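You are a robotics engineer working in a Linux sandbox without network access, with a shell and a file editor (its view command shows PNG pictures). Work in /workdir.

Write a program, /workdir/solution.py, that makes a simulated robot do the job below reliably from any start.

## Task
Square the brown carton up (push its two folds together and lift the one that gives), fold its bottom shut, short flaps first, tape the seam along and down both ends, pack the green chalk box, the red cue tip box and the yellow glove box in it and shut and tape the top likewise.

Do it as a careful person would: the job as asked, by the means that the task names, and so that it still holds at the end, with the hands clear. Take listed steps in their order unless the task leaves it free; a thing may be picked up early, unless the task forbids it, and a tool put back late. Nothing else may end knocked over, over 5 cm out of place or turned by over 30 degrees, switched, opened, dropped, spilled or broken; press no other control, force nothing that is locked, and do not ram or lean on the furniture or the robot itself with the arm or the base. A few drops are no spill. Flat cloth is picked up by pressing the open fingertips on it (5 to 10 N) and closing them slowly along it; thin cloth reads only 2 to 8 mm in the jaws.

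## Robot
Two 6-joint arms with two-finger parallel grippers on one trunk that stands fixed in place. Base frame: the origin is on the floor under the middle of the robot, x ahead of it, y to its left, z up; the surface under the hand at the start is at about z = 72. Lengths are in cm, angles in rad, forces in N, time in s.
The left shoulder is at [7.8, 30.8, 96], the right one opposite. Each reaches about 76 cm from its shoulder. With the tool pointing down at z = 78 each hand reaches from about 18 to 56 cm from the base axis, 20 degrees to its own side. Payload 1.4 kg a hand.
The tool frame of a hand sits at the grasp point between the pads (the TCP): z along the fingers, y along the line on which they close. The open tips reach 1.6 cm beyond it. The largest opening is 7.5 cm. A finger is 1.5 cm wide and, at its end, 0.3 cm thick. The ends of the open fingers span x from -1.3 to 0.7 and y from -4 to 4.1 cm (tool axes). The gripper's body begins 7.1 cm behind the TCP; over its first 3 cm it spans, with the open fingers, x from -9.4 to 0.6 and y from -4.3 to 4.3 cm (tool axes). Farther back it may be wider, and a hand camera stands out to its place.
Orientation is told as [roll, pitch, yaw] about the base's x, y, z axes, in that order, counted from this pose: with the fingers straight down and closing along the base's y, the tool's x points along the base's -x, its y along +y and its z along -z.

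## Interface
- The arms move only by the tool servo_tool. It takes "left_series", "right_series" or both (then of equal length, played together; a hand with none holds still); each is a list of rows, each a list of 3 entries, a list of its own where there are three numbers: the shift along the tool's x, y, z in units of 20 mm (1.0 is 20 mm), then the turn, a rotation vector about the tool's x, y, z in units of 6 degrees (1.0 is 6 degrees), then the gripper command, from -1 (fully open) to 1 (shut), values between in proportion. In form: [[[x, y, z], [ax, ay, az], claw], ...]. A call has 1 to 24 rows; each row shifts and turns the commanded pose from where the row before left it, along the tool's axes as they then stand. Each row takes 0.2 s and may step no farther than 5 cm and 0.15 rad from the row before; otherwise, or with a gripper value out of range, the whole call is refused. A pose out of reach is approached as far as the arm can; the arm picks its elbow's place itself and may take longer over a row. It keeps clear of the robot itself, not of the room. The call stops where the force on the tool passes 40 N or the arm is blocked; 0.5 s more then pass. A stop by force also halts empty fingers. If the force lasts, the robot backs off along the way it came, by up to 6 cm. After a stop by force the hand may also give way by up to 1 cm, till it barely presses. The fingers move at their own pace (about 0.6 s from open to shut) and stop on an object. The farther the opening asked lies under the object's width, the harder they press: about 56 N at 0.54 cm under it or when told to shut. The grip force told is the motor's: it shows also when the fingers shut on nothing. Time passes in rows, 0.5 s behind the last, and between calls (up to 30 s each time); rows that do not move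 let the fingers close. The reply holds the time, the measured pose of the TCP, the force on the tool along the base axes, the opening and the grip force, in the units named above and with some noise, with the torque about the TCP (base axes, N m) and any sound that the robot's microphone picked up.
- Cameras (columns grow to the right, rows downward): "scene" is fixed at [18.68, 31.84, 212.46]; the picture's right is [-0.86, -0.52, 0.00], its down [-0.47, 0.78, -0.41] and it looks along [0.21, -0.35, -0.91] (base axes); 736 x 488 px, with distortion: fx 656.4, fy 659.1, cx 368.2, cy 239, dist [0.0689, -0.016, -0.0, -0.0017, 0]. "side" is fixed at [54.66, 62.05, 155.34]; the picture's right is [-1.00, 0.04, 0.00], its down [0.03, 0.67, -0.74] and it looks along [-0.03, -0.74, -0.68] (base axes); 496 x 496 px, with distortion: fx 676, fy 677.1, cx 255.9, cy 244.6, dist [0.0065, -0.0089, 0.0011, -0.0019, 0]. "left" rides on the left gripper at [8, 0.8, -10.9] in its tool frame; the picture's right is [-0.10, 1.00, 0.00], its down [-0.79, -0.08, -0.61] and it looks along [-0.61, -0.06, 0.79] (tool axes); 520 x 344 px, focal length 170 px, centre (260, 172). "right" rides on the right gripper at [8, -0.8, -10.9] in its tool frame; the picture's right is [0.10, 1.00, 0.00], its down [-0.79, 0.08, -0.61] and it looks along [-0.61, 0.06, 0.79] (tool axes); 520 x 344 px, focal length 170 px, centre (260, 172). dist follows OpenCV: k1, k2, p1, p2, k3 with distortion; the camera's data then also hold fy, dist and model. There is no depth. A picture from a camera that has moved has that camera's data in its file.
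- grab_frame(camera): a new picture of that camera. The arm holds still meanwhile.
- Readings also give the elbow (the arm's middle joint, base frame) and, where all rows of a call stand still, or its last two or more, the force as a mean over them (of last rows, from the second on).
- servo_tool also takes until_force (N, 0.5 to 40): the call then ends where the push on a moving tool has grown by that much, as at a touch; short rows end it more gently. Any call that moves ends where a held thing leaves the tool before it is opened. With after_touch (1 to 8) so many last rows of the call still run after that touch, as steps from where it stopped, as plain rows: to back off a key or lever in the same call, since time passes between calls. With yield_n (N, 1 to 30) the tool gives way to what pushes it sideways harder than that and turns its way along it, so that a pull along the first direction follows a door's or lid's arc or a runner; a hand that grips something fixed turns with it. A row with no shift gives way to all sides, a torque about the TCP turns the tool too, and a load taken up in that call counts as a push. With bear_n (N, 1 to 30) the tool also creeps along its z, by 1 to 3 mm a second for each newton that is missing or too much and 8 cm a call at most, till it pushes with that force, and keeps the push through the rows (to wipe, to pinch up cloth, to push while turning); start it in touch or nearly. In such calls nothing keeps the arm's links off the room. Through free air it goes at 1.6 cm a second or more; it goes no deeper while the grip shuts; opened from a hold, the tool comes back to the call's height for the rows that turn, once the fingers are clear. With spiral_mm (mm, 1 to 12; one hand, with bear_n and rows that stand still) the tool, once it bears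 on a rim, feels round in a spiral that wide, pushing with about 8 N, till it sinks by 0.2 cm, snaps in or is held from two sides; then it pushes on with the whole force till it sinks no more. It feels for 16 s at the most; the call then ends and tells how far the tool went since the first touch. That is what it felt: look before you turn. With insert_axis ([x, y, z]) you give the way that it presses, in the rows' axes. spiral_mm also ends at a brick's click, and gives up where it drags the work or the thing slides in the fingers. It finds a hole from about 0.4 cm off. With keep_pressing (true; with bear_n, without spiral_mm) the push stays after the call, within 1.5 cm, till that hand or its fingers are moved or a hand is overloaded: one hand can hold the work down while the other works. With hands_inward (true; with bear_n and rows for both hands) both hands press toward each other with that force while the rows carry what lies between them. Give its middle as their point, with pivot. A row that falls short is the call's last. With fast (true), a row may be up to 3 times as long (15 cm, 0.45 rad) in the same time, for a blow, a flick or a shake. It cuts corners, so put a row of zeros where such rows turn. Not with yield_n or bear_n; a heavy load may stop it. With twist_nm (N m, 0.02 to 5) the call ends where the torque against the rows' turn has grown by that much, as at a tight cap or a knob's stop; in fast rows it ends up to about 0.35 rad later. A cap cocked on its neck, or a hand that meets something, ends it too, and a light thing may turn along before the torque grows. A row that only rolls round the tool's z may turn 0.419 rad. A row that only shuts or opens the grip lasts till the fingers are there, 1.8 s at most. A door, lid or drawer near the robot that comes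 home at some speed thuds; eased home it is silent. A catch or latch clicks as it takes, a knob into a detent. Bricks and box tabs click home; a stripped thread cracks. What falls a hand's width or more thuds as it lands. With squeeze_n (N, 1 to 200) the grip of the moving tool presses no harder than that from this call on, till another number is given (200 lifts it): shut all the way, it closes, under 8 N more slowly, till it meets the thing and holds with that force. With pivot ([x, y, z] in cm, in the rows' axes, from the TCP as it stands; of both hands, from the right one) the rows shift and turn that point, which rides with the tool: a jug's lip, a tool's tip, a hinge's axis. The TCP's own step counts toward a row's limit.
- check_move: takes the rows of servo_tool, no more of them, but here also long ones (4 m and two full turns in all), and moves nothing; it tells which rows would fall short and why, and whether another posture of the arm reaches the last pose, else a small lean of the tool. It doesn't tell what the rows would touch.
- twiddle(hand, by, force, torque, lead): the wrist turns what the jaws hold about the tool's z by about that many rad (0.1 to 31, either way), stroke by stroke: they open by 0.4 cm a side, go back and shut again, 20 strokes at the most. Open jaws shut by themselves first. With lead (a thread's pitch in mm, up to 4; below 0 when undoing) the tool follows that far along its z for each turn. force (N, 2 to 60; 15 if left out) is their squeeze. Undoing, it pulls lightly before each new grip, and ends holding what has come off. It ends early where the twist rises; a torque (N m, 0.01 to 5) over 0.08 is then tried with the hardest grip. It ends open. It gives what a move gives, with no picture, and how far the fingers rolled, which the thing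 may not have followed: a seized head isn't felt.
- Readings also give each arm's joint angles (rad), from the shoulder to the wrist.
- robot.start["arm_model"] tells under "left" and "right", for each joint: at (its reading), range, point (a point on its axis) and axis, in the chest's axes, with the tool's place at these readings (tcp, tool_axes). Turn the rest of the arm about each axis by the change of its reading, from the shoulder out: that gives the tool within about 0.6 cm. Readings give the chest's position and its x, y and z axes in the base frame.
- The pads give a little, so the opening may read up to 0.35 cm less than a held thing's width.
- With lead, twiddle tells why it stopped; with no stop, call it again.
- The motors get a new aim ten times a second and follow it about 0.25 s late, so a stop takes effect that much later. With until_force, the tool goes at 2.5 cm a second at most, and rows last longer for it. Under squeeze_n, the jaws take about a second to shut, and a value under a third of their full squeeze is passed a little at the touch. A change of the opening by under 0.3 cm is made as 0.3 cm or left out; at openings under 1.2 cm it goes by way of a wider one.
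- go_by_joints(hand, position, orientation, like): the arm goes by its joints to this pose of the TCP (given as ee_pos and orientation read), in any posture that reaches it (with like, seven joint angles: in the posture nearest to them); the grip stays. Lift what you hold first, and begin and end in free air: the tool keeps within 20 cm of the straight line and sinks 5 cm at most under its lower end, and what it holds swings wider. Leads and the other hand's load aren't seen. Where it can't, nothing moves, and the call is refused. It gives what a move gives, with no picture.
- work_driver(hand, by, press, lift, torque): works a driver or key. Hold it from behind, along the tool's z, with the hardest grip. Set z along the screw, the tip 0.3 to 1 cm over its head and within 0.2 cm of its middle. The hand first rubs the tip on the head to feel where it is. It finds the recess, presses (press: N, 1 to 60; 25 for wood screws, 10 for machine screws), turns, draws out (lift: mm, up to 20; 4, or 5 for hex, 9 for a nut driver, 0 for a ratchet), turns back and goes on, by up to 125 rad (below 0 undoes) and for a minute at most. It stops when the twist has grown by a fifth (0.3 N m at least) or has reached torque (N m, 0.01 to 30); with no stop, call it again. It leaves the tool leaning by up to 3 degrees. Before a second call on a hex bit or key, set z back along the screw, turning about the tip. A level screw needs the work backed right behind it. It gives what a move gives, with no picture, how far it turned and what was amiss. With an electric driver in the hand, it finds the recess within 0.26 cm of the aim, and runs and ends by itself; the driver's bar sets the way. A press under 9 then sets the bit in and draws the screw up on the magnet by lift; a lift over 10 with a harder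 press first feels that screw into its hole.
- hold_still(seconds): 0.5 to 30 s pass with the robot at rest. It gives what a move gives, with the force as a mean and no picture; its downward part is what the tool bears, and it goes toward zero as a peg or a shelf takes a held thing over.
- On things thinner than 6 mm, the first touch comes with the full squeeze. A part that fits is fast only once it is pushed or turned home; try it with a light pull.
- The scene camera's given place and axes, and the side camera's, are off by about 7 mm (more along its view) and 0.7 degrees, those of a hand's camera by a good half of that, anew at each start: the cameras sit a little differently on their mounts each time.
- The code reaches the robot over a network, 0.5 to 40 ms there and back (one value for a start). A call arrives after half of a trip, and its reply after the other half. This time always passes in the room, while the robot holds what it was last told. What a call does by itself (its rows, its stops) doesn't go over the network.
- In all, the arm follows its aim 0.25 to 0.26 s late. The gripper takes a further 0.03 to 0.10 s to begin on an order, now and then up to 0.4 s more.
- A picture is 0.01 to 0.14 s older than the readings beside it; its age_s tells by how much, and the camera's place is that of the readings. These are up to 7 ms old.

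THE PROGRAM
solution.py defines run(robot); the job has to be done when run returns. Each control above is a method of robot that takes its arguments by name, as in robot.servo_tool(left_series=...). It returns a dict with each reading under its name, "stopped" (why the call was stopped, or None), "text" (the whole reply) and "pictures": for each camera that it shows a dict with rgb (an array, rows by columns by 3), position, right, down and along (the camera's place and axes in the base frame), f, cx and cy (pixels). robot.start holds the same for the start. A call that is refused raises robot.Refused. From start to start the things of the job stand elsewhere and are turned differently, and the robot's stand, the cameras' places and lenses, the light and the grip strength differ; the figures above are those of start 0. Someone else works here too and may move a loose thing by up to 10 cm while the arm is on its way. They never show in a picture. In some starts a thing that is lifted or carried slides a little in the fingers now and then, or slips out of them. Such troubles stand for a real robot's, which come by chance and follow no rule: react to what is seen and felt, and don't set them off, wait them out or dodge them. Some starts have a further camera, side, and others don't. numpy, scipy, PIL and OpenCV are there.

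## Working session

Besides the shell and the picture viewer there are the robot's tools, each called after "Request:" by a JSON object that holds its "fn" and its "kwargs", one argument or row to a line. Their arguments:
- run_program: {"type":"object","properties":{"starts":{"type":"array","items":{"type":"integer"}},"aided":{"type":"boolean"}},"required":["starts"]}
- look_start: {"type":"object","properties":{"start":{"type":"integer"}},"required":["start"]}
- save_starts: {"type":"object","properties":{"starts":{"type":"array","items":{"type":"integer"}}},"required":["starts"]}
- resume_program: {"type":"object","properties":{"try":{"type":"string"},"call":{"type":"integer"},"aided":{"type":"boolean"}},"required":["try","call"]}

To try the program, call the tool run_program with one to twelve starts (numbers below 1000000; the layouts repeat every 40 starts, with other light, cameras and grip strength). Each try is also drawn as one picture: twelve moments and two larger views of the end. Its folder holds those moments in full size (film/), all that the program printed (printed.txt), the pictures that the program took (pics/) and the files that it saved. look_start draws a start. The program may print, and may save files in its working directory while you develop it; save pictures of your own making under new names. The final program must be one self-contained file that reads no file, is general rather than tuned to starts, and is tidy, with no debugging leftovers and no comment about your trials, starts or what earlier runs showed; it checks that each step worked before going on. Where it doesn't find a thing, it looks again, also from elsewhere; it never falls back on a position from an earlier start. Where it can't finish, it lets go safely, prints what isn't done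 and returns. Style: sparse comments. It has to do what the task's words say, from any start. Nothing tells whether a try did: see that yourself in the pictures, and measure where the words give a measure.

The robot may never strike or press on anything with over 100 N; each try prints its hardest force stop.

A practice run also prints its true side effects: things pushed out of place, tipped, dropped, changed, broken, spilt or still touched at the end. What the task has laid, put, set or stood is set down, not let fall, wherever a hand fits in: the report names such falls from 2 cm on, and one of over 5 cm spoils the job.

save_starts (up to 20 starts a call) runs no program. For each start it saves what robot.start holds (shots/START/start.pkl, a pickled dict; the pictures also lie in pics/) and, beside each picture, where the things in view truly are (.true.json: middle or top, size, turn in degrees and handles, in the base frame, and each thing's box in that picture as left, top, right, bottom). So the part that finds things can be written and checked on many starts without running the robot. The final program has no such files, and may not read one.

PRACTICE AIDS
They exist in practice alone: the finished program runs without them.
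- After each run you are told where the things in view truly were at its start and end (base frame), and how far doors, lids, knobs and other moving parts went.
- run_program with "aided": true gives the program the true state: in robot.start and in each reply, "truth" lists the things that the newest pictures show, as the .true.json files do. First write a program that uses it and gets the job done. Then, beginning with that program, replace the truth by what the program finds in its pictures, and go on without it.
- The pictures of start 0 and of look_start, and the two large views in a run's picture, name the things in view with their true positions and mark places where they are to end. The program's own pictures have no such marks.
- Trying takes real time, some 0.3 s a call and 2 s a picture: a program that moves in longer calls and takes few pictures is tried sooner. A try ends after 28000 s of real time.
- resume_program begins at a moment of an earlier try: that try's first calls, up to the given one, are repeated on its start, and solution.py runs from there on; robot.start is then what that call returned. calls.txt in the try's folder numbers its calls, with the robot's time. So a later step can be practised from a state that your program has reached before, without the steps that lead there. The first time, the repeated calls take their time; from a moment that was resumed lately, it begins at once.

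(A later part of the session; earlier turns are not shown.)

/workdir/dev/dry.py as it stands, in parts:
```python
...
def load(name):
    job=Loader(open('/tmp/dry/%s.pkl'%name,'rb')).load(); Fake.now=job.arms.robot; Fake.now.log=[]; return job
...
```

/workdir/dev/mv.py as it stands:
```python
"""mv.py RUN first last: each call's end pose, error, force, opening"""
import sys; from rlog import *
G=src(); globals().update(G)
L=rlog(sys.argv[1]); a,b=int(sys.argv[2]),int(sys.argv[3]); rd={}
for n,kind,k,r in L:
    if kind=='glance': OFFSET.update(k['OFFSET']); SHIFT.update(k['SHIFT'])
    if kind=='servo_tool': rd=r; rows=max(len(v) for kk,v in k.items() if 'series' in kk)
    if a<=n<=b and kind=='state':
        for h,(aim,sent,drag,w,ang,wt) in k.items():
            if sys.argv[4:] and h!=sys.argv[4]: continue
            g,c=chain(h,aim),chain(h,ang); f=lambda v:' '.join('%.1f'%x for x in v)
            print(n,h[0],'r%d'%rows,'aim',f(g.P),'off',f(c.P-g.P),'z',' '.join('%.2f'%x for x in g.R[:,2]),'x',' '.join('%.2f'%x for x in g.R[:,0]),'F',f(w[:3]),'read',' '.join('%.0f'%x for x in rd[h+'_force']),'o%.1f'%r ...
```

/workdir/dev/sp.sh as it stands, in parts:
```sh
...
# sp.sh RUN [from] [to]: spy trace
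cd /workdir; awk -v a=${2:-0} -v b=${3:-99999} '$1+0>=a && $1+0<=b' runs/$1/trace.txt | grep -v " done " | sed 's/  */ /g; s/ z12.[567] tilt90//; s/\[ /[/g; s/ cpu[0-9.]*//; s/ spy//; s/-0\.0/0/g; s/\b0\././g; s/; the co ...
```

```bash
cd /workdir; for s in 47 50 68 45; do echo == $s; awk '$1+0>=53' runs/094_start$s/trace.txt | awk '/STEP 2/{exit} {print}' | grep -v " done \|  see\|TROUBLE stopped" | sed 's/ cpu[0-9.]*//; s/ @ .*//; s/the force on the tool passed its limit//; s/(the readings.*//; s/  */ /g; s/; the commanded.*//' | cut -c1-110 | grep -v "plan" | awk '{$2=""; printf "%s |", $0} END{print ""}' | cut -c1-1800; done; cat dev/sq2.py | head -40
```

```text
== 47
54  find carton [38.7 -13.9 -129.0 1.4] err [-0.4 0.2 -1.0 -0.6] tilt0 f0.96/5.2 |54  find tape gun [25.2 -50.4 -53.1] err [-0.5 0.4 -0.1] z2.9 tilt0 f0.69/4.7 |54  find green box [48.6 9.9 62.4] err [-0.1 0.3 1.4] z1.4 tilt0 f0.82/5.4 |54  find red box [57.4 -2.7 56.9] err [-0.1 0.3 0.9] z1.5 tilt0 f0.74/5.5 |54  find yellow box [69.4 -10.3 76.8] err [-0.3 0.2 -0.2] z1.7 tilt0 f0.77/5.4 |54  corner [51.5 21.7 72.0] [-45.7] offsets [0.1 0.5 0.2 -1.9 0.2 -1.7] [0.1 0.4 0.2 0.1 1.5 -1.1] fixed 5 |54  STEP 1 squaring the carton up |59  ACT dragging |69  ! [('right hand out of reach, approached as far as the arm can', "row 6 (row 6: the arm would meet the |75  ACT squaring |83  ! [('stopped', 'stopped in row 1 (left hand): at 90 N |101  ACT sliding |115  ACT sliding |133  ACT dragging |148  ACT squaring |170  ACT overfolding |
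== 50
54  find carton [49.8 -12.8 -127.9 1.2] err [-0.6 0.3 0.1 -0.8] tilt0 f0.96/5.5 |54  find tape gun [31.1 -44.6 -36.6] err [-0.4 0.5 0.4] z2.9 tilt0 f0.72/4.4 |54  find green box [60.4 7.6 60.5] err [-0.3 0.4 0.5] z1.4 tilt0 f0.60/5.5 |54  find red box [54.5 16.4 40.0] err [-0.4 0.5 -2.0] z1.5 tilt0 f0.70/5.8 |54  find yellow box [67.5 -2.3 165.9] err [-0.6 0.6 -0.1] z1.7 tilt0 f0.70/5.8 |54  corner [58.2 28.9 72.0] [-45.4] offsets [0.2 0.5 0.2 -0.9 2.4 -3.0] [0.2 0.4 0.2 3.7 0.9 -0.1] fixed 5 |54  STEP 1 squaring the carton up |61  ACT dragging |75  ACT squaring |80  ! [('stopped', 'stopped in row 15 (left hand): at 40 N |98  ACT dragging |112  ACT squaring |117  ! [('stopped', 'stopped in row 7 (left hand): at 51 N |135  ACT dragging |149  ACT squaring |154  ! [('stopped', 'stopped in row 13 (left hand): at 40 N |172  ACT squaring |177  ! [('stopped', 'stopped in row 14 (left hand): at 40 N |195  ACT squaring |217  ACT overfolding |
== 68
54  find carton [30.6 -7.0 -137.1 2.2] err [-0.1 -0.2 -0.1 0.2] tilt0 f0.97/5.1 |54  find tape gun [16.8 -44.9 -22.0] err [-0.8 0.0 0.0] z2.9 tilt0 f0.72/3.2 |54  find green box [44.1 15.1 70.6] err [0.4 -0.1 -0.4] z1.4 tilt0 f0.78/5.1 |54  find red box [50.5 -0.8 9.5] err [0.2 -0.2 0.5] z1.5 tilt0 f0.79/5.5 |54  find yellow box [63.5 3.8 169.9] err [0.2 -0.3 -2.1] z1.7 tilt0 f0.73/6.1 |54  corner [44.6 28.5 72.0] [-44.5] offsets [0.0 0.4 0.3 -2.6 -1.3 0.5] [0.1 0.3 0.1 -3.7 1.6 0.6] fixed 5 |54  STEP 1 squaring the carton up |58  ACT sliding |73  ACT dragging |87  ACT squaring |90  ! [('right hand out of reach, approached as far as the arm can', "row 1 (row 1: the arm would meet the |96  TROUBLE the folds do not give |115  ACT dragging |126  ! [('right hand out of reach, approached as far as the arm can', "row 19 (row 19: the arm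 would meet |129  ACT squaring |133  ! [('stopped', 'stopped in row 9 (left hand): at 40 N |152  ACT dragging |168  ACT squaring |173  ! [('stopped', 'stopped in row 15 (right hand): at 40 N |202  ACT picking |232  ACT sliding |256  ACT dragging |275  ACT dragging |291  ACT dragging |307  ACT dragging |318  ! [('right hand out of reach, approached as far as the arm can', "row 8 (row 8: the arm would meet th |322  ACT squaring |346  ACT dragging |356  ! [('right hand out of reach, approached as far as the arm can', "row 19 (row 19: the arm would meet |362  ACT squaring |370  TROUBLE the folds do not give |389  ACT dragging |403  ACT dragging |420  ACT dragging |432  ! [('right hand out of reach, approached as far as the arm can', "row 7 (row 7: the arm would meet t |436  ACT squaring |461  ACT dragging |475  ACT squaring |479  ! [('stopped', 'stopped in row 3 (right hand): at 52 N |497  ACT squaring |501  ! [('stopped', 'stopped in row 4 (left h
== 45
54  find carton [37.8 -12.1 -144.6 1.5] err [-0.5 0.4 0.4 -0.5] tilt0 f0.97/5.5 |54  find tape gun [21.1 -43.5 -47.9] err [-0.0 0.4 0.1] z2.9 tilt0 f0.62/4.0 |54  find green box [32.1 7.7 48.7] err [-0.4 0.5 0.7] z1.4 tilt0 f0.67/5.3 |54  find red box [44.7 17.8 145.9] err [-0.4 0.5 0.9] z1.5 tilt0 f0.80/4.6 |54  find yellow box [57.6 3.4 37.6] err [-0.4 0.8 0.6] z1.7 tilt0 f0.71/6.2 |54  corner [44.2 29.0 72.0] [-44.9] offsets [0.0 0.7 0.3 -2.3 2.5 -0.1] [-0.0 0.6 0.2 1.1 -1.6 5.0] fixed 5 |54  STEP 1 squaring the carton up |58  ACT picking |77  ACT sliding |92  ACT dragging |106  ACT squaring |110  TROUBLE a fingertip has slipped over its fold |126  ACT dragging |141  ACT squaring |149  TROUBLE the folds do not give |166  ACT dragging |182  ACT squaring |185  ! [('stopped', 'stopped in row 6 (right hand): at 40 N |203  ACT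 dragging |217  ACT squaring |239  ACT overfolding |
"""sq2.py runs...: every squaring attempt; forces (along, up) wanted and read at the first squeeze and at the hold"""
from an import *
import re,sys
for run in sys.argv[1:]:
    L=rlog(run); tr=open(f'/workdir/runs/{run}/trace.txt').read().split('\n'); G_=glances(run)
    for k,l in enumerate(tr):
        if 'ACT squaring' not in l: continue
        a=int(l.split()[0]); e_=next(m for m in tr[k+1:] if 'done' in m or 'TROUBLE' in m); b=int(e_.split()[0]); g=G_[max(n for n in G_ if n<=a)]
        f=g['T']['brown carton']; A=spin(2,f['yaw']*DEG); after=G_[min(n for n in G_ if n>b)]['T']['brown carton back wall']['now']
        S=[(e[0],e[2]) for e in L if e[1]=='state' and a<e[0]<=b]; C={e[0]:e[3] for e in L if e[1]=='servo_tool'}; out=[]
        for n,s in S[3:6]:
            out.append(' '.join('%s %3.0f>%3.0f,%3.0f'%(h[0],s[h][3][:3]@A[:,0],-vec(*C[n][h+'_force'])@A[:,0],-C[n][h+'_force'][2]) for h in s))
        print(run[9:],a,'%3.0f'%(180-after),' | '.join(out))
```

```bash
cd /workdir; dev/py dev/mv.py 094_start47 77 84 | cut -c1-150
```

```text
77 l r6 aim 51.4 -0.4 73.2 off -0.4 0.4 -0.1 z 0.01 -0.82 -0.57 x -0.87 0.28 -0.41 F 0.0 0.0 -3.0 read -11 3 7 o0.0
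77 r r6 aim 20.3 -31.2 73.6 off -0.4 0.3 0.4 z -0.02 0.45 -0.89 x -0.50 0.77 0.40 F 0.0 0.0 -3.0 read -2 2 4 o0.0
78 l r6 aim 49.7 -1.9 73.2 off 0.9 1.4 0.1 z 0.01 -0.82 -0.57 x -0.87 0.28 -0.41 F -0.7 -0.7 -4.0 read 9 3 3 o0.0
78 r r6 aim 22.0 -29.7 74.1 off -0.3 -0.4 -0.1 z -0.02 0.45 -0.89 x -0.50 0.77 0.40 F 0.7 0.7 -3.0 read -4 -3 -2 o0.0
79 l r10 aim 49.7 -1.9 73.2 off -0.1 0.2 0.1 z 0.01 -0.82 -0.57 x -0.87 0.28 -0.41 F -9.5 -8.9 -5.0 read 11 9 3 o0.0
79 r r10 aim 22.0 -29.7 74.1 off 1.8 -0.1 0.0 z -0.02 0.45 -0.89 x -0.50 0.77 0.40 F 10.3 9.5 -3.0 read -8 -9 -4 o0.0
80 l r14 aim 49.7 -1.9 73.2 off -0.9 -0.6 0.1 z 0.01 -0.82 -0.57 x -0.87 0.28 -0.41 F -19.6 -18.2 -6.0 read 19 17 5 o0.0
80 r r14 aim 22.0 -29.7 77.1 off 1.8 0.2 0.5 z -0.02 0.45 -0.89 x -0.50 0.77 0.40 F 21.8 20.2 -2.4 read -14 -16 -0 o0.0
82 l r14 aim 49.7 -1.9 73.2 off -1.8 -1.1 0.1 z 0.01 -0.82 -0.57 x -0.87 0.28 -0.41 F -7.6 -7.0 -5.0 read 1 3 4 o0.0
82 r r14 aim 24.6 -27.2 83.2 off 2.0 -0.0 -0.1 z -0.05 0.42 -0.91 x -0.49 0.78 0.39 F 8.4 7.8 -3.4 read 0 -1 -3 o0.0
83 l r12 aim 46.2 -4.2 73.3 off 0.0 0.0 0.0 z -0.09 -0.82 -0.57 x -0.88 0.34 -0.34 F 0.0 0.0 0.0 read -5 1 2 o0.0
83 r r12 aim 25.1 -26.7 83.9 off 3.0 -0.1 0.0 z -0.06 0.41 -0.91 x -0.48 0.79 0.39 F 7.8 7.3 -3.4 read 0 -1 0 o0.0
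```

```bash
cd /workdir; dev/py dev/sq2.py 094_start{41,45,46,47,50,57,63,68} | cut -c1-170; cat dev/sq.py; awk '$1+0>=75 && $1+0<=96' runs/094_start47/trace.txt | grep see | cut -c1-150; grep -n "^8[0-4]\b" runs/094_start47/calls.txt | cut -c1-200
```

```text
41 75  31 l  13> 14, -7 r -14>-11, -1 | l  29> 28, -6 r -32>-28, -1 | l  10> 12, -9 r -11>-11, -2
45 106   2 l  13>  0, -3 r -14> -1,  2
45 141   2 l  13> 13, -5 r -14>-11,  4 | l  29>  2, -3 r -32> -2,  4 | l  10> -7, -6 r -11> -1,  4
45 182   2 
45 217  37 l  13> 11, -5 r -14> -8, -0 | l  30> 28, -6 r -33>-25, -0 | l  10> 10, -4 r -11>-11, -3
46 102  35 l  13> 13, -5 r -14>-10, -1 | l  29> 28, -7 r -32>-25,  2 | l  10>  5, -4 r -11>-11, -2
47 75   4 l  13> 14, -3 r -14>-12,  4 | l  27> 25, -5 r -30>-21,  0 | l  10>  3, -4 r -11> -1,  3
47 148  37 l  13> 12, -5 r -14>-14, -3 | l  29> 25, -7 r -32>-29, -2 | l  10>  9, -4 r -11>-11, -5
50 75   2 l  13> 15, -7 r -14>-10, -1 | l   0>  2, -0 r -31>  0, -1
50 112   2 l  13> 15,-10 r -14>-11, -2 | l   0>  1,  2 r -20> -1,  1
50 149   2 l  13> 14, -9 r -14>-11, -1 | l   0>  5, -1 r -29> -5, -1
50 172   2 l  13> 14, -7 r -14>-12, -2 | l   0>  2,  0 r -30> -2, -1
50 195  34 l  13> 13, -3 r -14>-12, -2 | l  29> 27, -3 r -32>-27,  0 | l  10>  9, -3 r -11>-10, -2
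57 90  35 l  13> 15, -5 r -14> -9, -4 | l  29> 27, -5 r -32>-23, -0 | l  10> 10, -4 r -11>-10, -2
63 73  35 l  13> 14, -4 r -14>-10, -1 | l  29> 24, -5 r -32>-24,  2 | l  10>  7, -5 r -11>-11, -2
68 87   2 l   1> 10, -5 r  -1> -2,  3 | l  13> 16, -6 r -14>-12,  5 | l  27>  0, -3 r -30> -1,  2
68 129   2 l   0> -2, -0 r -13>  0,  0
68 168   2 l  13> 15, -6 r -14>-11, -0 | l  29>  1, -0 r   0> -1, -0
68 322   6 l  13> 14, -5 r -14>-17, -7 | l  25> 20, -5 r -28>-24,  3 | l  10>  6, -4 r -11>-16,  7
68 362  11 l  13> 18, -6 r -14>-13,  2 | l  30> 28, -7 r -33>-28, -7 | l  10> 13, -5 r -11>-13,  9
68 436  10 l  13> 14, -5 r -14>-11,  4 | l  30> 29, -6 r -33>-25, -2 | l  10> 11, -5 r -11>-11, 10
68 475   3 l   5>  0,  0 r   0> -1,  2
68 497   8 l   0> -1,  0 r  -6> -0, -0
"""sq.py runs...: every squaring attempt; tips in the carton's frame (s along, t across, z)"""
from an import *
import re,sys
for run in sys.argv[1:]:
    L=rlog(run); tr=open(f'/workdir/runs/{run}/trace.txt').read().split('\n'); G_=glances(run)
    for k,l in enumerate(tr):
        if 'ACT squaring' not in l: continue
        a=int(l.split()[0]); e_=next(m for m in tr[k+1:] if 'done' in m or 'TROUBLE' in m); b=int(e_.split()[0]); g=G_[max(n for n in G_ if n<=a)]
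        OFFSET.update(g['OFFSET']); SHIFT.update(g['SHIFT']); f=g['T']['brown carton']; A=spin(2,f['yaw']*DEG); o=vec(*f['centre'][:2],72)
        S=[(e[0],e[2]) for e in L if e[1]=='state' and a<e[0]<=b]; out={h:[] for h in HANDS}
        for h in HANDS:
            c=chain(h,S[0][1][h][0]); out[h].append('g(%.1f %.1f %.1f)'%tuple(-c.R[2])+' e(%.1f %.1f %.1f)'%tuple(A[:,0]@c.R))
            for n,s in S[1:7]:
                if h in s:
                    c=chain(h,s[h][4]); p=(c.P+c.R@TIP-o)@A; out[h].append('%.1f,%.1f,%.1f'%(p[0]-(-11 if h=='left' else 26),p[1],p[2]))
        print(run[4:],a,'OK' if 'done' in e_ else e_.split('TROUBLE')[1][:22],'T%.0f yaw%d'%(o@heading(-45),f['yaw']))
        for h in HANDS: print('   ',h[0],' '.join(out[h]))
  75   151   see carton off0.2 [40.9 -10.8 -137.0 1.3] err [-0.4 0.3 -1.0 -0.7] tilt0 f0.96/2.1 cpu0.5
  96   186   see carton off5.9 [36.8 -14.1 -134.2 4.4] err [-0.3 0.3 -1.2 0.2] tilt0 f0.95/2.9 f0.95/2.9 cpu1.4
80:80 162.5 s servo_tool
81:81 165.6 s hold_still
82:82 168.9 s servo_tool
83:83 169.5 s servo_tool
84:84 171.0 s hold_still
```

```bash
cd /workdir; cat src/a_geo.py
```

```text
"""Square up a flat carton, tape its bottom, pack three boxes in it and tape its top."""
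import copy
import itertools
import re
from collections import namedtuple
from contextlib import suppress
from functools import partial

import cv2
import numpy as np
from numpy.linalg import norm
from scipy.optimize import minimize
from scipy.sparse import coo_matrix
from scipy.sparse.csgraph import connected_components, dijkstra
from scipy.spatial.transform import Rotation

DEG = np.pi / 180
X, Y, Z = np.eye(3)
TABLE = 72.0
HANDS = ('left', 'right')
OTHER = {'left': 'right', 'right': 'left'}


class Trouble(Exception):
    """A step has not worked."""


class NoWay(Trouble):
    """No free way leads a hand to its goal."""


# ---------------------------------------------------------------- geometry

def vec(*values):
    return np.array(values, float)


def unit(v):
    return v / norm(v, axis=-1, keepdims=True)


def wrap(angle, period=360):
    return (angle + period / 2) % period - period / 2


def heading(degrees):
    return tilted(X, Y, degrees)


def bearing(v):
    return np.arctan2(v[..., 1], v[..., 0]) / DEG


def spin(axis, angle):
    i, j = (axis + 1) % 3, (axis + 2) % 3
    M = np.zeros(np.shape(angle) + (3, 3))
    M[..., axis, axis] = 1
    M[..., i, i] = M[..., j, j] = np.cos(angle)
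    M[..., j, i] = np.sin(angle)
    M[..., i, j] = -np.sin(angle)
    return M


def turn(axis, degrees):
    return Rotation.from_rotvec(axis * np.asarray(degrees)[..., None] * DEG).as_matrix()


def apply(R, v):
    return (R @ v[..., None])[..., 0]


def tilted(start, toward, degrees):
    angle = np.asarray(degrees)[..., None] * DEG
    return np.cos(angle) * start + np.sin(angle) * toward


def combinations(*choices):
    return [column.ravel() for column in np.meshgrid(*choices, indexing='ij')]


def rotvec(R):
    return Rotation.from_matrix(R).as_rotvec()


def frame(z, x=None, y=None):
    z = unit(z)
    y = unit(np.cross(z, np.cross(y, z) if x is None else x))
    return np.stack(np.broadcast_arrays(np.cross(y, z), y, z), -1)


def cone(axis, leans, rolls=16):
    """Tool orientations whose z leans from the axis by the given angles, in all directions and rolls."""
    base, found = frame(axis, x=vec(1, .01, .02)), []
    for lean in leans:
        for way in np.linspace(0, 360, max(1, round(24 * np.sin(lean * DEG))), endpoint=False):
            found.append(base @ turn(heading(way), lean) @ spin(2, np.arange(rolls) * 2 * np.pi / rolls))
    return np.concatenate(found)


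def tacky(R):
    """Those orientations in which a fingertip bears down with its pad; leaning onto one of its edges, it slides."""
    return R[abs(R[:, 2, 0]) < -.62 * R[:, 2, 2]]


def near(R, most):
    """Orientations within so many degrees of R, and what share of that each is off."""
    grid = np.transpose(combinations(*[np.linspace(-1, 1, 9)] * 3))
    grid = grid[norm(grid, axis=1) <= 1]
    return R @ turn(grid, most), norm(grid, axis=1)


def place(P, R, points):
    return P[..., None, :] + points @ np.swapaxes(R, -1, -2)


def block(middle, a, b, c):
    """A box given by its middle and three half edges."""
    return np.array([middle, a, b, c], float)


def grown(b, margin):
    return np.vstack([b[0], b[1:] + margin * unit(b[1:])])


SIGNS = np.array([[1, i, j, k] for i in (-1, 1) for j in (-1, 1) for k in (-1, 1)], float)


def distance(points, blocks):
    """From each point to the nearest block; below zero inside one."""
    flat = points.reshape(-1, 3).T.astype(np.float32)
    best = np.full(flat.shape[1], 99, np.float32)
    for b in np.asarray(blocks, np.float32):
        half = norm(b[1:], axis=1, keepdims=True)
        d = abs(b[1:] / half @ (flat - b[0][:, None])) - half
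        best = np.minimum(best, np.sqrt((np.maximum(d, 0) ** 2).sum(0)) + np.minimum(d.max(0), 0))
    return best.reshape(points.shape[:-1])


def intrusion(points, blocks, margin=1):
    """How much a set of points reaches into the blocks and a margin round them."""
    return np.maximum(margin - distance(points, blocks), 0).sum(-1)


# ---------------------------------------------------------------- the arms' model

SIDE = {'left': -1, 'right': 1}
BASE = {h: vec(6, -30 * SIDE[h], 96) for h in HANDS}
LOW = vec(-1.6, -1.536, .035, -1.536, .035, -2.059)
HIGH = vec(1.64, 2.059, 3.054, 1.536, 3.107, 2.059)
# Set by the calibration: true less read joint angles, and how far each arm's base lies from its place.
OFFSET = {h: np.zeros(6) for h in HANDS}
SHIFT = {h: np.zeros(3) for h in HANDS}
STIFFNESS = vec(80, 80, 80, 10, 10, 10)
FRICTION = vec(.42, .9, .65, .7, .6, .6) * DEG
FRICTION_LOADED = vec(.4, 1., 1.2, 1.3, 1.2, 1.3) * DEG
UPPER, FORE, WRIST, TOOL = 26.4, vec(24.5, 0, 6), 7.4, vec(4.4, 0, 16.63)
AHEAD = spin(1, np.pi / 2)
TIP = vec(-.1, 0, 1.6)
PLATE = block(vec(-5.3, 0, 82.6), 20 * X, 42 * Y, 2.3 * Z)
MAST = block(vec(-5.3, 0, 135), 2 * X, 2 * Y, 50 * Z)
TRUNK = [PLATE, MAST] + [block(BASE[h] - 5.6 * Z, 3.3 * X, 3.3 * Y, 10 * Z) for h in HANDS]
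TOP = block(vec(0, 0, TABLE - 50), 300 * X, 300 * Y, 50 * Z)

# Balls (x, y, z, radius) round the robot's parts.
HAND_BALLS = vec([0, 0, 0, 1.2], [-1.5, 0, -3.5, 2.5], [-2, 2, -8, 2.6], [-2, -2, -8, 2.6], [-7, 2, -8, 2.6],
                 [-7, -2, -8, 2.6], [-4.4, 0, -12.5, 3.2], [8, 0, -10.9, 2.6], [4, 0, -10, 2.6])
JAW_BALLS = vec([-.4, 0, .3, 1], [-.3, 1.6, -5.6, 1], [-8.4, 1.4, -6, 1.2])
FORE_BALLS = vec([0, 0, 0, 5.5], [3.5, 0, 3.5, 4.6], [10, 0, 5.5, 4.6], [15, 0, 6.5, 4], [19.5, 0, 7, 4],
                 [24.5, 0, 6, 5.5])
WRIST_BALLS = vec([3.7, 0, 4.4, 3.9], [7.7, 0, 6.8, 3.7], [7, 0, -.3, 3.4])
UPPER_BALLS = vec([0, 0, -8, 4], [0, 0, -15, 4])
GUARD_FINGER = vec([-.4, 0, .3, 0], [-.3, .5, -2.7, 0], [-.3, 1.6, -5.6, 0], [-4.8, 1.6, -5.5, 0], [-8.4, 1.4, -6, 0])
GUARD_BODY = vec([-7.9, 3.1, -7.8, 0], [-.7, 2.9, -7.2, 0], [-3.6, 3, -8.1, 0], [8.9, .9, -12.3, 0], [3, .7, -12.6, 0],
                 [-4.4, 0, -16.63, 2.2])
BODY_BALLS = vec(*([x, y, -8.6, 1.6] for x in (-7.9, -4.4, -.9) for y in (-2.8, 0, 2.8)), [-4.4, 0, -12.5, 3.3],
                 [8, .6, -11.2, 1.8], [8, -.6, -11.2, 1.8], [5.3, 0, -11.2, 1], [2.6, 0, -11.2, 1])
FINGER_BALLS = vec([.3, .15, 1.3, .3], [-.7, .15, 1.3, .3], [.2, .3, -.4, .4], [0, .45, -2.2, .55], [0, .55, -4, .65],
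                   [0, .65, -5.8, .75], [-1.9, .3, 0, .4], [-3.2, .4, -1.4, .5], [-4.5, .45, -2.7, .55],
                   [-6.5, .55, -3.6, .65], [-8.7, .6, -4.6, .7], [-8.7, .65, -6.3, .75])
NOTHING = np.zeros((0, 4))

Chain = namedtuple('Chain', 'P R turret upper fore wrist shoulder elbow bend cuff')


def chain(h, Q):
    g, q = SIDE[h], np.moveaxis(Q, -1, 0)
    turret, pitch = spin(2, g * q[0]), q[1] + q[2] - np.pi / 2
    upper, fore, wrist = (turret @ spin(1, a) for a in (q[1], pitch, pitch + q[3]))
    shoulder = BASE[h] + SHIFT[h] + 2 * turret[..., 0]
    elbow = shoulder + UPPER * upper[..., 2]
    bend = elbow + fore @ FORE
    cuff = bend + WRIST * wrist[..., 0]
    R = wrist @ spin(2, -g * (q[4] - np.pi / 2)) @ spin(0, g * q[5]) @ AHEAD
    return Chain(cuff + R @ TOOL, R, turret, upper, fore, wrist, shoulder, elbow, bend, cuff)


def slack(h, Q):
    return np.minimum(Q - OFFSET[h] - LOW, HIGH - Q + OFFSET[h]).min(-1)


def limited(h, Q, margin=0):
    return np.clip(Q, LOW + OFFSET[h] + margin, HIGH + OFFSET[h] - margin)


def joints(h, P, R):
    """Inverse kinematics: the joint angles, and the margin (rad) to their limits and to full stretch."""
    g, fore = SIDE[h], norm(FORE)
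    W = P - R @ TOOL - BASE[h] - SHIFT[h]
    swing = np.arctan2(W[..., 1], W[..., 0])
    N = spin(2, -swing) @ R @ AHEAD.T
    yaw, roll = np.arcsin(np.clip(N[..., 1, 0], -1, 1)), np.arctan2(-N[..., 1, 2], N[..., 1, 1])
    pitch = (np.arctan2(-N[..., 2, 0], N[..., 0, 0]) + 2) % (2 * np.pi) - 2
    r, z = np.hypot(W[..., 0], W[..., 1]) - 2 - WRIST * np.cos(pitch), W[..., 2] + WRIST * np.sin(pitch)
    span = np.hypot(r, z)
    knee = np.arccos(np.clip((span ** 2 - UPPER ** 2 - fore ** 2) / (2 * UPPER * fore), -1, 1))
    lift = np.arctan2(r, z) - np.arctan2(fore * np.sin(knee), UPPER + fore * np.cos(knee))
    knee = knee + np.arctan2(FORE[2], FORE[0])
    Q = np.stack([g * swing, lift, knee, pitch - lift - knee + np.pi / 2, np.pi / 2 - g * yaw, g * roll], -1)
    return Q, np.minimum(slack(h, Q), (UPPER + fore - span) / 8)


def spring(h, c, force, moment=0):
    """How far the soft joints must be led ahead for the tool to exert a force and a moment about the TCP."""
    y = c.turret[..., 1]
    axes = np.stack([SIDE[h] * c.turret[..., 2], y, y, y, -SIDE[h] * c.wrist[..., 2], SIDE[h] * c.R[..., 2]], -2)
    arms = c.P[..., None, :] - np.stack([BASE[h] + 0 * c.P, c.shoulder, c.elbow, c.bend, c.cuff, c.cuff], -2)
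    torques = np.cross(arms / 100, force[..., None, :]) + (moment + 0 * force)[..., None, :]
    return (axes * torques).sum(-1) / STIFFNESS


def balls(P, R, local):
    centres = place(P, R, local[:, :3])
    return np.concatenate([centres, np.broadcast_to(local[:, 3:], centres.shape[:-1] + (1,))], -1)


def links(c):
    return np.concatenate([balls(c.elbow, c.fore, FORE_BALLS), balls(c.bend, c.wrist, WRIST_BALLS),
                           balls(c.elbow, c.upper, UPPER_BALLS)], -2)


def hull(c, opening=0, held=NOTHING):
    jaw = JAW_BALLS + [0, opening / 2, 0, 0]
    return np.concatenate([balls(c.P, c.R, np.vstack([HAND_BALLS, jaw, jaw * [1, -1, 1, 1], held])), links(c)], -2)


def skin(c, opening, held=NOTHING):
    finger = FINGER_BALLS + [0, opening / 2, 0, 0]
    return balls(c.P, c.R, np.vstack([finger, finger * [1, -1, 1, 1], BODY_BALLS, held]))


def room(B, blocks):
    return (distance(B[..., :3], blocks) - B[..., 3]).min(-1)


def apart(A, B):
    gaps = norm(A[..., :, None, :3] - B[..., None, :, :3], axis=-1) - A[..., :, None, 3] - B[..., None, :, 3]
    return gaps.min((-1, -2))


def guard(h, Q, opening):
    """The room left before the robot, going by its readings, refuses to come nearer to its own trunk."""
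    c, half = chain(h, Q - OFFSET[h]), np.vstack([GUARD_FINGER + [0, opening / 2, 0, 0], GUARD_BODY])
    hand = balls(c.P - SHIFT[h], c.R, np.vstack([half, half[:-1] * [1, -1, 1, 1]]))
    return np.minimum(room(hand, TRUNK), distance(c.bend - SHIFT[h], [PLATE, MAST]) - 3.3) - 3.6


def tcp(point, R, push=None):
    """The TCP that puts the fingertips at a point; with a push, the corner of them that leads."""
    if push is None:
        return point - R @ TIP
    lead = np.clip(4 * apply(np.swapaxes(R, -1, -2), unit(push)), -1, 1) * [.75, .3, 0]
    return point - apply(R, lead + TIP)


TIP_EDGES = np.array([[x, y * (.3 + .15 * up), 1.6 - up] for up in np.arange(0, 4, .15) for x in (.6, -.9 - up) for y in (1, -1)])


def jut(R, face, along, span):
    """How far shut fingers stand out from their tips toward a sheet that ends so far beyond these."""
    points = (TIP_EDGES - TIP) @ np.swapaxes(R, -1, -2)
    return np.where(points @ along < span, -points @ face, 0).max(-1)


def nose(R, push, below):
    """Where shut fingertips meet the edge of a low thing: from the TCP, over their lowest corner, and how vague that is."""
    points = TIP_EDGES @ np.swapaxes(R, -1, -2)
    height = points[..., 2] - points[..., 2].min(-1, keepdims=True)
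    weight = np.exp(points @ push / .025) * (height < below)
    weight /= weight.sum(-1, keepdims=True)
    mean = (weight * height).sum(-1)
    return (weight[..., None] * points).sum(-2), mean, np.sqrt((weight * (height - mean[..., None]) ** 2).sum(-1))


Stage = namedtuple('Stage', 'P R blocks opening force held', defaults=(0, 0 * Z, NOTHING))
Options = namedtuple('Options', 'index room cost hulls')


def worth(spare):
    return np.minimum(spare, 2.5) + 30 * np.minimum(spare - .3, 0)


def rate(h, stages, cost=0, keep=60):
    """Rank candidate hand poses (the first axis of each stage) by cost and by the least room they leave."""
    n = max(len(s.P) if s.P.ndim > 1 else 1 for s in stages)
    found = [joints(h, np.broadcast_to(s.P, (n, 3)), np.broadcast_to(s.R, (n, 3, 3))) for s in stages]
    index, cost = np.arange(n), cost + np.zeros(n)
    spare = np.minimum(3, 10 * np.min([margin for _, margin in found], 0))

    def prune(most):
        order = np.argsort(cost[index] - worth(spare))[:most]
        order = order[spare[order] > min(0, spare[order].max() - .5)]
        return index[order], spare[order]

    led = []
    index, spare = prune(n)
    for s, (Q, _) in zip(stages, found):
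        led.append(Q.copy())
        if s.force.any():
            led[-1][index] += spring(h, chain(h, Q[index]), s.force)
            spare = np.minimum(spare, np.minimum(10 * slack(h, led[-1][index]), guard(h, led[-1][index], s.opening)) + .5)
        spare = np.minimum(spare, guard(h, Q[index], s.opening))
    for s, (Q, _) in zip(stages, found):
        index, spare = prune(1500)
        c = chain(h, Q[index])
        spare = np.minimum(spare, np.minimum(room(links(c), s.blocks), 3 * room(skin(c, s.opening, s.held), s.blocks)))
    index, spare = prune(keep)
    return Options(index, spare, cost[index], [hull(chain(h, Q[index]), s.opening, s.held) for s, Q in zip(stages, led)])


def pair(first, second, together):
    """The best two options and their room, given which of their stages happen together."""
    gap = np.min([apart(first.hulls[i][:, None], second.hulls[j][None]) for i, j in together], 0)
    a, b = first.room[:, None], second.room[None]
    spare = np.minimum(gap - 1, np.minimum(a, b))
    value = worth(spare) + .1 * (a + b) + .03 * np.minimum(gap, 8) - first.cost[:, None] - second.cost
    i, j = np.unravel_index(value.argmax(), value.shape)
    return first.index[i], second.index[j], spare[i, j]
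```

```bash
cd /workdir; dev/py dev/sq.py 094_start{41,45,46,47,50,57,63,68} | cut -c1-150
```

```text
start41 75 OK T51 yaw-118
    l g(0.6 0.5 0.6) e(0.2 -0.8 0.6) -2.5,-0.5,0.4 -1.8,-0.3,0.5 0.0,-0.3,0.6 1.0,-0.1,0.9 -0.0,-0.0,0.5 -0.4,0.0,0.4
    r g(-0.4 -0.5 0.8) e(-0.7 -0.4 -0.6) 3.3,-0.6,0.3 1.9,-0.1,0.4 -0.6,-0.8,0.8 -1.5,-2.7,3.6 -4.2,-2.0,9.9 -12.7,-0.7,15.2
start45 106  a fingertip has slipp T32 yaw-124
    l g(0.4 0.6 0.7) e(-0.0 -0.8 0.6) -2.8,-0.4,0.1 -2.3,-0.4,0.2 5.0,-1.7,0.9
    r g(-0.3 -0.2 1.0) e(-0.8 -0.5 -0.3) 3.5,-1.1,0.2 0.9,-0.3,0.8 -3.3,1.4,3.2
start45 141  the folds do not give T33 yaw-123
    l g(0.5 0.5 0.7) e(0.4 -0.9 0.3) -3.0,-1.1,0.2 -2.5,-1.0,0.3 -0.2,-1.1,0.2 13.8,-7.9,0.7 10.7,-6.8,0.1 4.5,-3.1,0.3
    r g(-0.4 -0.5 0.8) e(-0.3 -0.8 -0.6) 2.7,0.2,0.4 0.4,0.1,0.6 -0.3,0.2,1.0 -5.1,0.9,8.5 -6.3,1.4,10.9 -0.3,0.5,1.6
start45 182  stopped in row 6 (rig T33 yaw-121
    l g(0.5 0.3 0.8) e(0.1 -0.9 0.3) -2.9,-0.8,0.1 -3.0,-0.8,0.2
    r g(-0.2 -0.5 0.8) e(-0.3 -0.7 -0.6) 2.9,-0.6,0.2 1.6,0.2,0.5
start45 217 OK T32 yaw-122
    l g(0.5 0.5 0.7) e(0.2 -0.8 0.5) -3.0,-0.7,0.2 -2.4,-0.6,0.3 -0.2,-0.8,0.3 0.6,-1.1,0.3 -0.2,-0.6,0.3 -0.5,-0.6,0.2
    r g(-0.4 -0.5 0.8) e(-0.3 -0.8 -0.6) 2.6,0.0,0.4 0.7,0.4,0.4 -0.4,0.8,0.6 -1.1,1.1,4.0 -4.6,0.9,10.6 -14.1,0.8,15.2
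start46 102 OK T42 yaw-131
    l g(0.5 0.5 0.7) e(0.3 -0.8 0.4) -2.6,0.3,0.2 -2.4,0.3,0.3 0.1,0.3,0.3 1.1,0.1,0.3 -0.1,0.3,0.3 -0.4,0.4,0.4
    r g(-0.4 -0.4 0.9) e(-0.3 -0.8 -0.5) 3.1,-0.2,0.4 1.6,0.3,0.4 -0.2,0.9,0.9 -0.9,0.3,4.1 -4.2,0.6,10.4 -13.2,0.9,15.1
start47 75  stopped in row 1 (lef T37 yaw-136
    l g(0.4 0.7 0.6) e(0.4 -0.7 0.6) -2.8,-0.3,0.2 -2.2,-0.1,0.4 -0.6,-0.0,0.4 0.6,0.0,0.5 1.6,-0.3,0.4 3.6,-0.6,0.4
    r g(-0.4 -0.2 0.9) e(-0.2 -0.9 -0.3) 2.8,-1.1,0.5 0.8,-0.4,0.5 -0.9,0.9,0.7 -1.2,0.7,4.1 -4.6,1.0,9.6 -6.1,1.9,10.4
start47 148 OK T42 yaw-114
    l g(0.5 0.5 0.7) e(0.1 -0.8 0.6) -2.7,-0.1,0.2 -2.3,-0.1,0.3 0.6,-0.5,0.4 1.3,-0.6,0.5 0.6,-0.4,0.3 0.2,-0.3,0.3
    r g(-0.5 -0.3 0.8) e(-0.5 -0.7 -0.6) 3.1,-0.0,0.3 2.0,0.2,0.4 0.2,0.2,0.5 -0.6,-1.1,4.0 -4.3,-0.8,10.8 -13.4,-0.4,15.0
start50 75  stopped in row 15 (le T47 yaw-104
    l g(0.4 0.7 0.6) e(0.2 -0.7 0.7) -2.8,-0.3,0.3 -2.3,0.1,0.3 -0.7,0.1,0.4 -1.2,0.6,0.5
    r g(-0.4 -0.5 0.8) e(-0.5 -0.6 -0.6) 3.2,-0.1,0.3 2.3,0.0,0.3 -1.0,-0.3,0.6 -1.2,-2.1,2.7
start50 112  stopped in row 7 (lef T47 yaw-109
    l g(0.5 0.7 0.6) e(0.5 -0.7 0.5) -3.1,-0.8,0.2 -2.6,-0.4,0.3 -1.0,-0.2,0.4 1.1,-0.9,0.4
    r g(-0.5 -0.3 0.8) e(-0.5 -0.7 -0.6) 2.9,-0.4,0.4 2.0,-0.1,0.4 -1.3,-0.0,1.0 -2.6,-0.8,2.6
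start50 149  stopped in row 13 (le T47 yaw-107
    l g(0.5 0.7 0.6) e(0.5 -0.7 0.5) -3.3,-0.6,0.3 -2.7,-0.3,0.2 -0.8,-0.3,0.4 0.3,-0.1,0.6
    r g(-0.2 -0.6 0.8) e(-0.6 -0.6 -0.6) 3.0,0.4,0.2 2.0,0.5,0.2 -0.9,-0.4,0.4 0.2,-2.4,1.0
start50 172  stopped in row 14 (le T47 yaw-110
    l g(0.5 0.7 0.6) e(0.5 -0.7 0.5) -3.0,-0.5,0.3 -2.6,-0.3,0.2 -0.8,-0.2,0.4 -1.2,0.4,0.7
    r g(-0.5 -0.3 0.8) e(-0.5 -0.7 -0.6) 2.8,-0.4,0.4 1.9,-0.1,0.5 -1.0,-0.2,0.8 -0.8,-1.8,2.3
start50 195 OK T47 yaw-114
    l g(0.4 0.7 0.6) e(0.3 -0.7 0.6) -2.8,0.0,0.6 -1.1,0.3,0.5 -0.1,0.1,0.6 0.7,-0.2,0.7 -0.3,0.2,0.6 -0.6,0.2,0.4
    r g(-0.4 -0.4 0.9) e(-0.3 -0.8 -0.5) 3.0,0.2,0.3 1.9,0.5,0.3 -0.5,0.3,0.5 -1.5,-1.7,3.4 -4.5,-1.0,10.2 -13.6,-0.2,15.1
start57 90 OK T39 yaw-122
    l g(0.6 0.4 0.7) e(-0.0 -0.9 0.5) -2.9,-0.1,0.1 -2.7,0.0,0.2 0.2,-0.1,0.3 1.0,-0.2,0.4 -0.0,0.1,0.3 -0.4,0.1,0.2
    r g(-0.4 -0.4 0.9) e(-0.3 -0.8 -0.5) 2.7,-0.4,0.2 1.6,-0.1,0.2 -0.8,0.7,0.6 -1.5,0.2,3.7 -4.7,0.3,10.3 -13.8,0.4,15.1
start63 73 OK T45 yaw-127
    l g(0.4 0.7 0.6) e(0.5 -0.7 0.5) -2.4,0.1,0.6 -0.9,0.6,0.7 1.0,0.6,0.7 2.1,0.5,0.8 0.9,0.4,0.6 0.4,0.5,0.7
    r g(-0.3 -0.3 0.9) e(-0.4 -0.8 -0.4) 3.7,-0.3,0.3 3.1,-0.2,0.4 0.5,0.6,0.8 -0.2,0.1,3.4 -3.6,0.4,10.5 -12.8,0.5,15.2
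start68 87  the folds do not give T36 yaw-138
    l g(0.5 0.5 0.7) e(0.4 -0.8 0.4) -2.3,0.1,0.2 -2.1,0.1,0.4 -2.1,0.1,0.4 -0.1,0.1,0.4 16.1,-6.3,0.4 13.0,-5.3,0.1
    r g(-0.4 -0.3 0.9) e(-0.1 -0.9 -0.4) 3.1,0.9,0.8 1.2,1.1,0.8 1.2,1.1,0.8 -0.3,2.0,1.2 -7.1,4.3,9.4 -6.8,2.4,11.7
start68 129  stopped in row 9 (lef T32 yaw-131
    l g(0.1 0.7 0.7) e(0.5 -0.6 0.6) -2.8,0.3,-0.0 -2.3,0.4,0.1 1.7,-0.0,0.3
    r g(-0.4 -0.3 0.9) e(-0.1 -0.9 -0.4) 2.9,0.5,0.7 0.5,0.9,1.2 -2.2,2.0,2.3
start68 168  stopped in row 15 (ri T33 yaw-126
    l g(0.2 0.7 0.7) e(0.2 -0.7 0.6) -2.2,0.4,0.1 -2.0,0.3,0.2 0.4,0.4,0.3 0.2,0.6,0.2
    r g(-0.4 -0.4 0.9) e(-0.3 -0.8 -0.5) 3.4,0.3,0.6 1.1,1.3,0.7 0.2,1.9,1.0 0.4,1.3,3.2
start68 322 OK T29 yaw-132
    l g(0.2 0.7 0.7) e(0.3 -0.7 0.6) -2.3,1.0,0.1 -2.2,1.0,0.3 1.3,0.6,0.3 1.6,0.5,0.3 1.1,0.6,0.3 1.4,0.5,0.2
    r g(-0.5 0.3 0.8) e(-0.7 -0.7 -0.2) 3.6,-0.3,0.6 3.4,-0.3,0.6 1.7,0.1,0.5 1.2,0.2,2.4 -0.5,-0.9,7.7 -13.4,0.3,13.8
start68 362  the folds do not give T29 yaw-129
    l g(0.5 0.6 0.6) e(-0.1 -0.6 0.8) -2.9,1.3,0.3 -2.3,1.4,0.4 -0.1,1.1,0.5 1.0,0.9,0.6 0.1,1.4,0.5 -0.1,1.4,0.5
    r g(-0.5 0.3 0.8) e(-0.8 -0.5 -0.4) 3.2,0.4,0.7 1.1,0.7,0.7 -0.4,1.3,1.3 -1.4,0.3,6.1 -1.7,0.1,8.4 0.4,-0.4,2.2
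start68 436 OK T28 yaw-127
    l g(0.4 0.7 0.6) e(0.3 -0.7 0.6) -2.0,0.2,0.2 -1.6,0.3,0.2 -0.4,0.9,0.4 0.8,0.6,0.4 0.1,1.0,0.4 2.4,-0.1,0.2
    r g(-0.5 0.3 0.8) e(-0.8 -0.5 -0.4) 3.4,-0.3,0.7 0.9,0.3,0.8 -0.2,0.8,1.3 -0.6,0.3,4.9 -1.5,0.1,7.9 -13.0,0.7,14.7
start68 475  stopped in row 3 (rig T32 yaw-117
    l g(0.6 0.5 0.6) e(0.4 -0.9 0.4) -1.9,-0.1,0.2 -1.7,-0.0,0.3 -1.6,-0.1,0.4
    r g(-0.1 -0.6 0.8) e(-0.4 -0.7 -0.6) 3.3,-0.7,0.3 3.1,-0.6,0.4 2.5,-0.1,0.6
start68 497  stopped in row 4 (lef T32 yaw-117
    l g(0.6 0.5 0.6) e(0.4 -0.9 0.4) -2.1,-0.2,0.3 -1.8,-0.3,0.3 -1.0,-0.2,0.6
    r g(-0.1 -0.6 0.8) e(-0.4 -0.7 -0.6) 3.5,-0.5,0.3 0.7,-0.1,0.8 0.4,0.1,1.2
```

```bash
cd /workdir; cat > /tmp/t.py <<'E'
import json,glob,numpy as np
f=sorted(glob.glob('/workdir/shots/*/pics/*scene*.true.json'))[0]; print(f)
d=json.load(open(f)); T=d['things'] if isinstance(d,dict) else d
c=[o for o in T if o['name']=='brown carton'][0]; y=np.radians(c['yaw']); A=np.array([[np.cos(y),-np.sin(y),0],[np.sin(y),np.cos(y),0],[0,0,1]]); o0=np.array([*c['centre'][:2],72])
for o in T:
    if 'carton' in o['name'] and 'leaf' not in o['name']:
        print(o['name'][12:],np.round((np.array(o['centre'])-o0)@A,2),o.get('size'),'piv',np.round((np.array(o['pivot'])-o0)@A,2) if 'pivot' in o else '',o.get('now'))
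E
python3 /tmp/t.py; sed -n '/^class Lying/,$p' src/e_things.py
```

```text
/workdir/shots/0/pics/000_scene.true.json
 [0.  0.  0.2] [22.0, 10.1, 0.4] piv  None
class Lying(Carton):
    """On its front wall, whose middle is its place; x[3] is how far its end walls have risen."""
    spread, height, across, ahead = (1, 1, 3, 2), .8, 22, 7.5

    def sheets(self, x):
        rise = tilted(X, Z, x[:, 3])
        end = (11 + .3 * rise[:, 2:]) * X
        ring = np.stack([.8 * Z - end, -end, end, end + 15 * rise + .8 * Z, 15 * rise + .8 * Z - end, .8 * Z - end], 1)
        return (ring[:, 1:] + ring[:, :-1]) / 2, np.diff(ring, axis=1) / 2, np.broadcast_to(12.55 * Y, (len(x), 5, 3))


class Standing(Carton):
    """x[3] is its skew, and x[4:] are the angles of its upper flaps: the short ones, then the long ones.

    Only a long flap that is half shut shows well in its outline; the others are known from what the hands have done."""
    height, across = 8, 16

    @property
    def spread(self):
        return np.r_[1, 1, 4, 3, .01, .01, np.where((self.x[6:] > 8) & (self.x[6:] < 89), 10, .01)]

    def __init__(self, x, upright=False):
        super().__init__(x)
        self.upright, self.top = upright, 10.7 if upright else 18.1

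    def sheets(self, x):
        long, short = np.broadcast_to(11.3 * X, (len(x), 3)), 7.7 * heading(x[:, 3] - 90)
        out, along = np.stack([long, -long, short, -short], 1), np.stack([short, -short, -long, long], 1)
        flap, wall = 3.75 * tilted(Z, unit(np.cross(along, Z)), x[:, 4:]), 0 * out + self.top / 2 * Z
        hinge = out * [.98, .97, 1] + (self.top - vec(.7, .7, .3, .3))[:, None] * Z
        found = [(out + wall, along, wall), (hinge + flap, .96 * along, flap)]
        if self.upright:
            found.append((0 * out[:, :1] + .6 * Z, long[:, None], short[:, None]))
        return [np.concatenate(column, 1) for column in zip(*found)]

    def rim(self):
        return Thing.rim(self.but([0, 90, 90, 90, 90], 3))

    def side(self, k):
        """The outward direction of wall k, and the middle of its flap's crease."""
        d = heading(self.x[2] + (0, 180, -90, 90)[k])
        return d, self.at + (11.1 * d + (self.top - .8) * Z if k < 2 else 7.4 * d + (self.top - .4) * Z)

    def on_flap(self, k, angle, radius, gap):
        """A point over the outer face of flap k, and that face's direction."""
        d, crease = self.side(k)
        face = tilted(d, Z, angle)
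        return crease + radius * tilted(Z, -d, angle) + gap * face, faceTraceback (most recent call last):
  File "/tmp/t.py", line 7, in <module>
    print(o['name'][12:],np.round((np.array(o['centre'])-o0)@A,2),o.get('size'),'piv',np.round((np.array(o['pivot'])-o0)@A,2) if 'pivot' in o else '',o.get('now'))
                                            ~^^^^^^^^^^
KeyError: 'centre'
```

```bash
cd /workdir; cat > /tmp/t.py <<'E'
import json,glob,numpy as np,collections
acc=collections.defaultdict(list); sz={}
for f in sorted(glob.glob('/workdir/shots/*/pics/*scene*.true.json')):
    d=json.load(open(f)); T=d['things'] if isinstance(d,dict) else d
    c=[o for o in T if o['name']=='brown carton']
    if not c or 'centre' not in c[0]: continue
    c=c[0]; y=np.radians(c['yaw']); A=np.array([[np.cos(y),-np.sin(y),0],[np.sin(y),np.cos(y),0],[0,0,1]]); o0=np.array([*c['centre'][:2],72])
    for o in T:
        if 'carton' in o['name'] and 'leaf' not in o['name']:
            for k in ('centre','pivot','middle','top'):
                if k in o: acc[o['name'][12:],k].append((np.array(o[k])-o0)@A)
            sz[o['name'][12:]]={k:v for k,v in o.items() if k in('size','now','range')}
for k,v in sorted(acc.items()): print(k,len(v),np.round(np.mean(v,0),2),sz[k[0]])
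E
python3 /tmp/t.py
```

```text
('', 'centre') 39 [0.  0.  0.2] {'size': [22.0, 10.1, 0.4]}
(' back bottom flap', 'centre') 39 [14.99 -8.87  1.1 ] {'now': 0.0}
(' back bottom flap', 'pivot') 39 [14.98 -5.05  1.1 ] {'now': 0.0}
(' back top flap', 'centre') 39 [14.99  8.89  1.1 ] {'now': 0.0}
(' back top flap', 'pivot') 39 [14.97  5.07  1.1 ] {'now': 0.0}
(' back wall', 'centre') 39 [14.99  0.    1.1 ] {'now': 178.0}
(' back wall', 'pivot') 39 [25.98  0.    0.9 ] {'now': 178.0}
(' front bottom flap', 'centre') 39 [-0.01 -8.88  0.2 ] {'now': 0.0}
(' front bottom flap', 'pivot') 39 [-0.01 -5.06  0.2 ] {'now': 0.0}
(' front top flap', 'centre') 39 [-0.    8.88  0.2 ] {'now': 0.0}
(' front top flap', 'pivot') 39 [-0.01  5.07  0.2 ] {'now': 0.0}
(' inside', 'top') 39 [ 0.   -4.45  7.8 ] {'size': [20.8, 13.8]}
(' left bottom flap', 'centre') 39 [-3.51 -8.49  0.8 ] {'now': 0.0}
(' left bottom flap', 'pivot') 39 [-3.51 -4.67  0.8 ] {'now': 0.0}
(' left top flap', 'centre') 39 [-3.52  8.5   0.8 ] {'now': 0.0}
(' left top flap', 'pivot') 39 [-3.52  4.68  0.8 ] {'now': 0.0}
(' left wall', 'centre') 39 [-3.51  0.01  0.8 ] {'now': 2.0}
(' left wall', 'pivot') 39 [3.98 0.01 0.9 ] {'now': 2.0}
(' right bottom flap', 'centre') 13 [18.52 -8.47  0.4 ] {'now': -0.0}
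(' right bottom flap', 'pivot') 13 [18.51 -4.66  0.4 ] {'now': -0.0}
```

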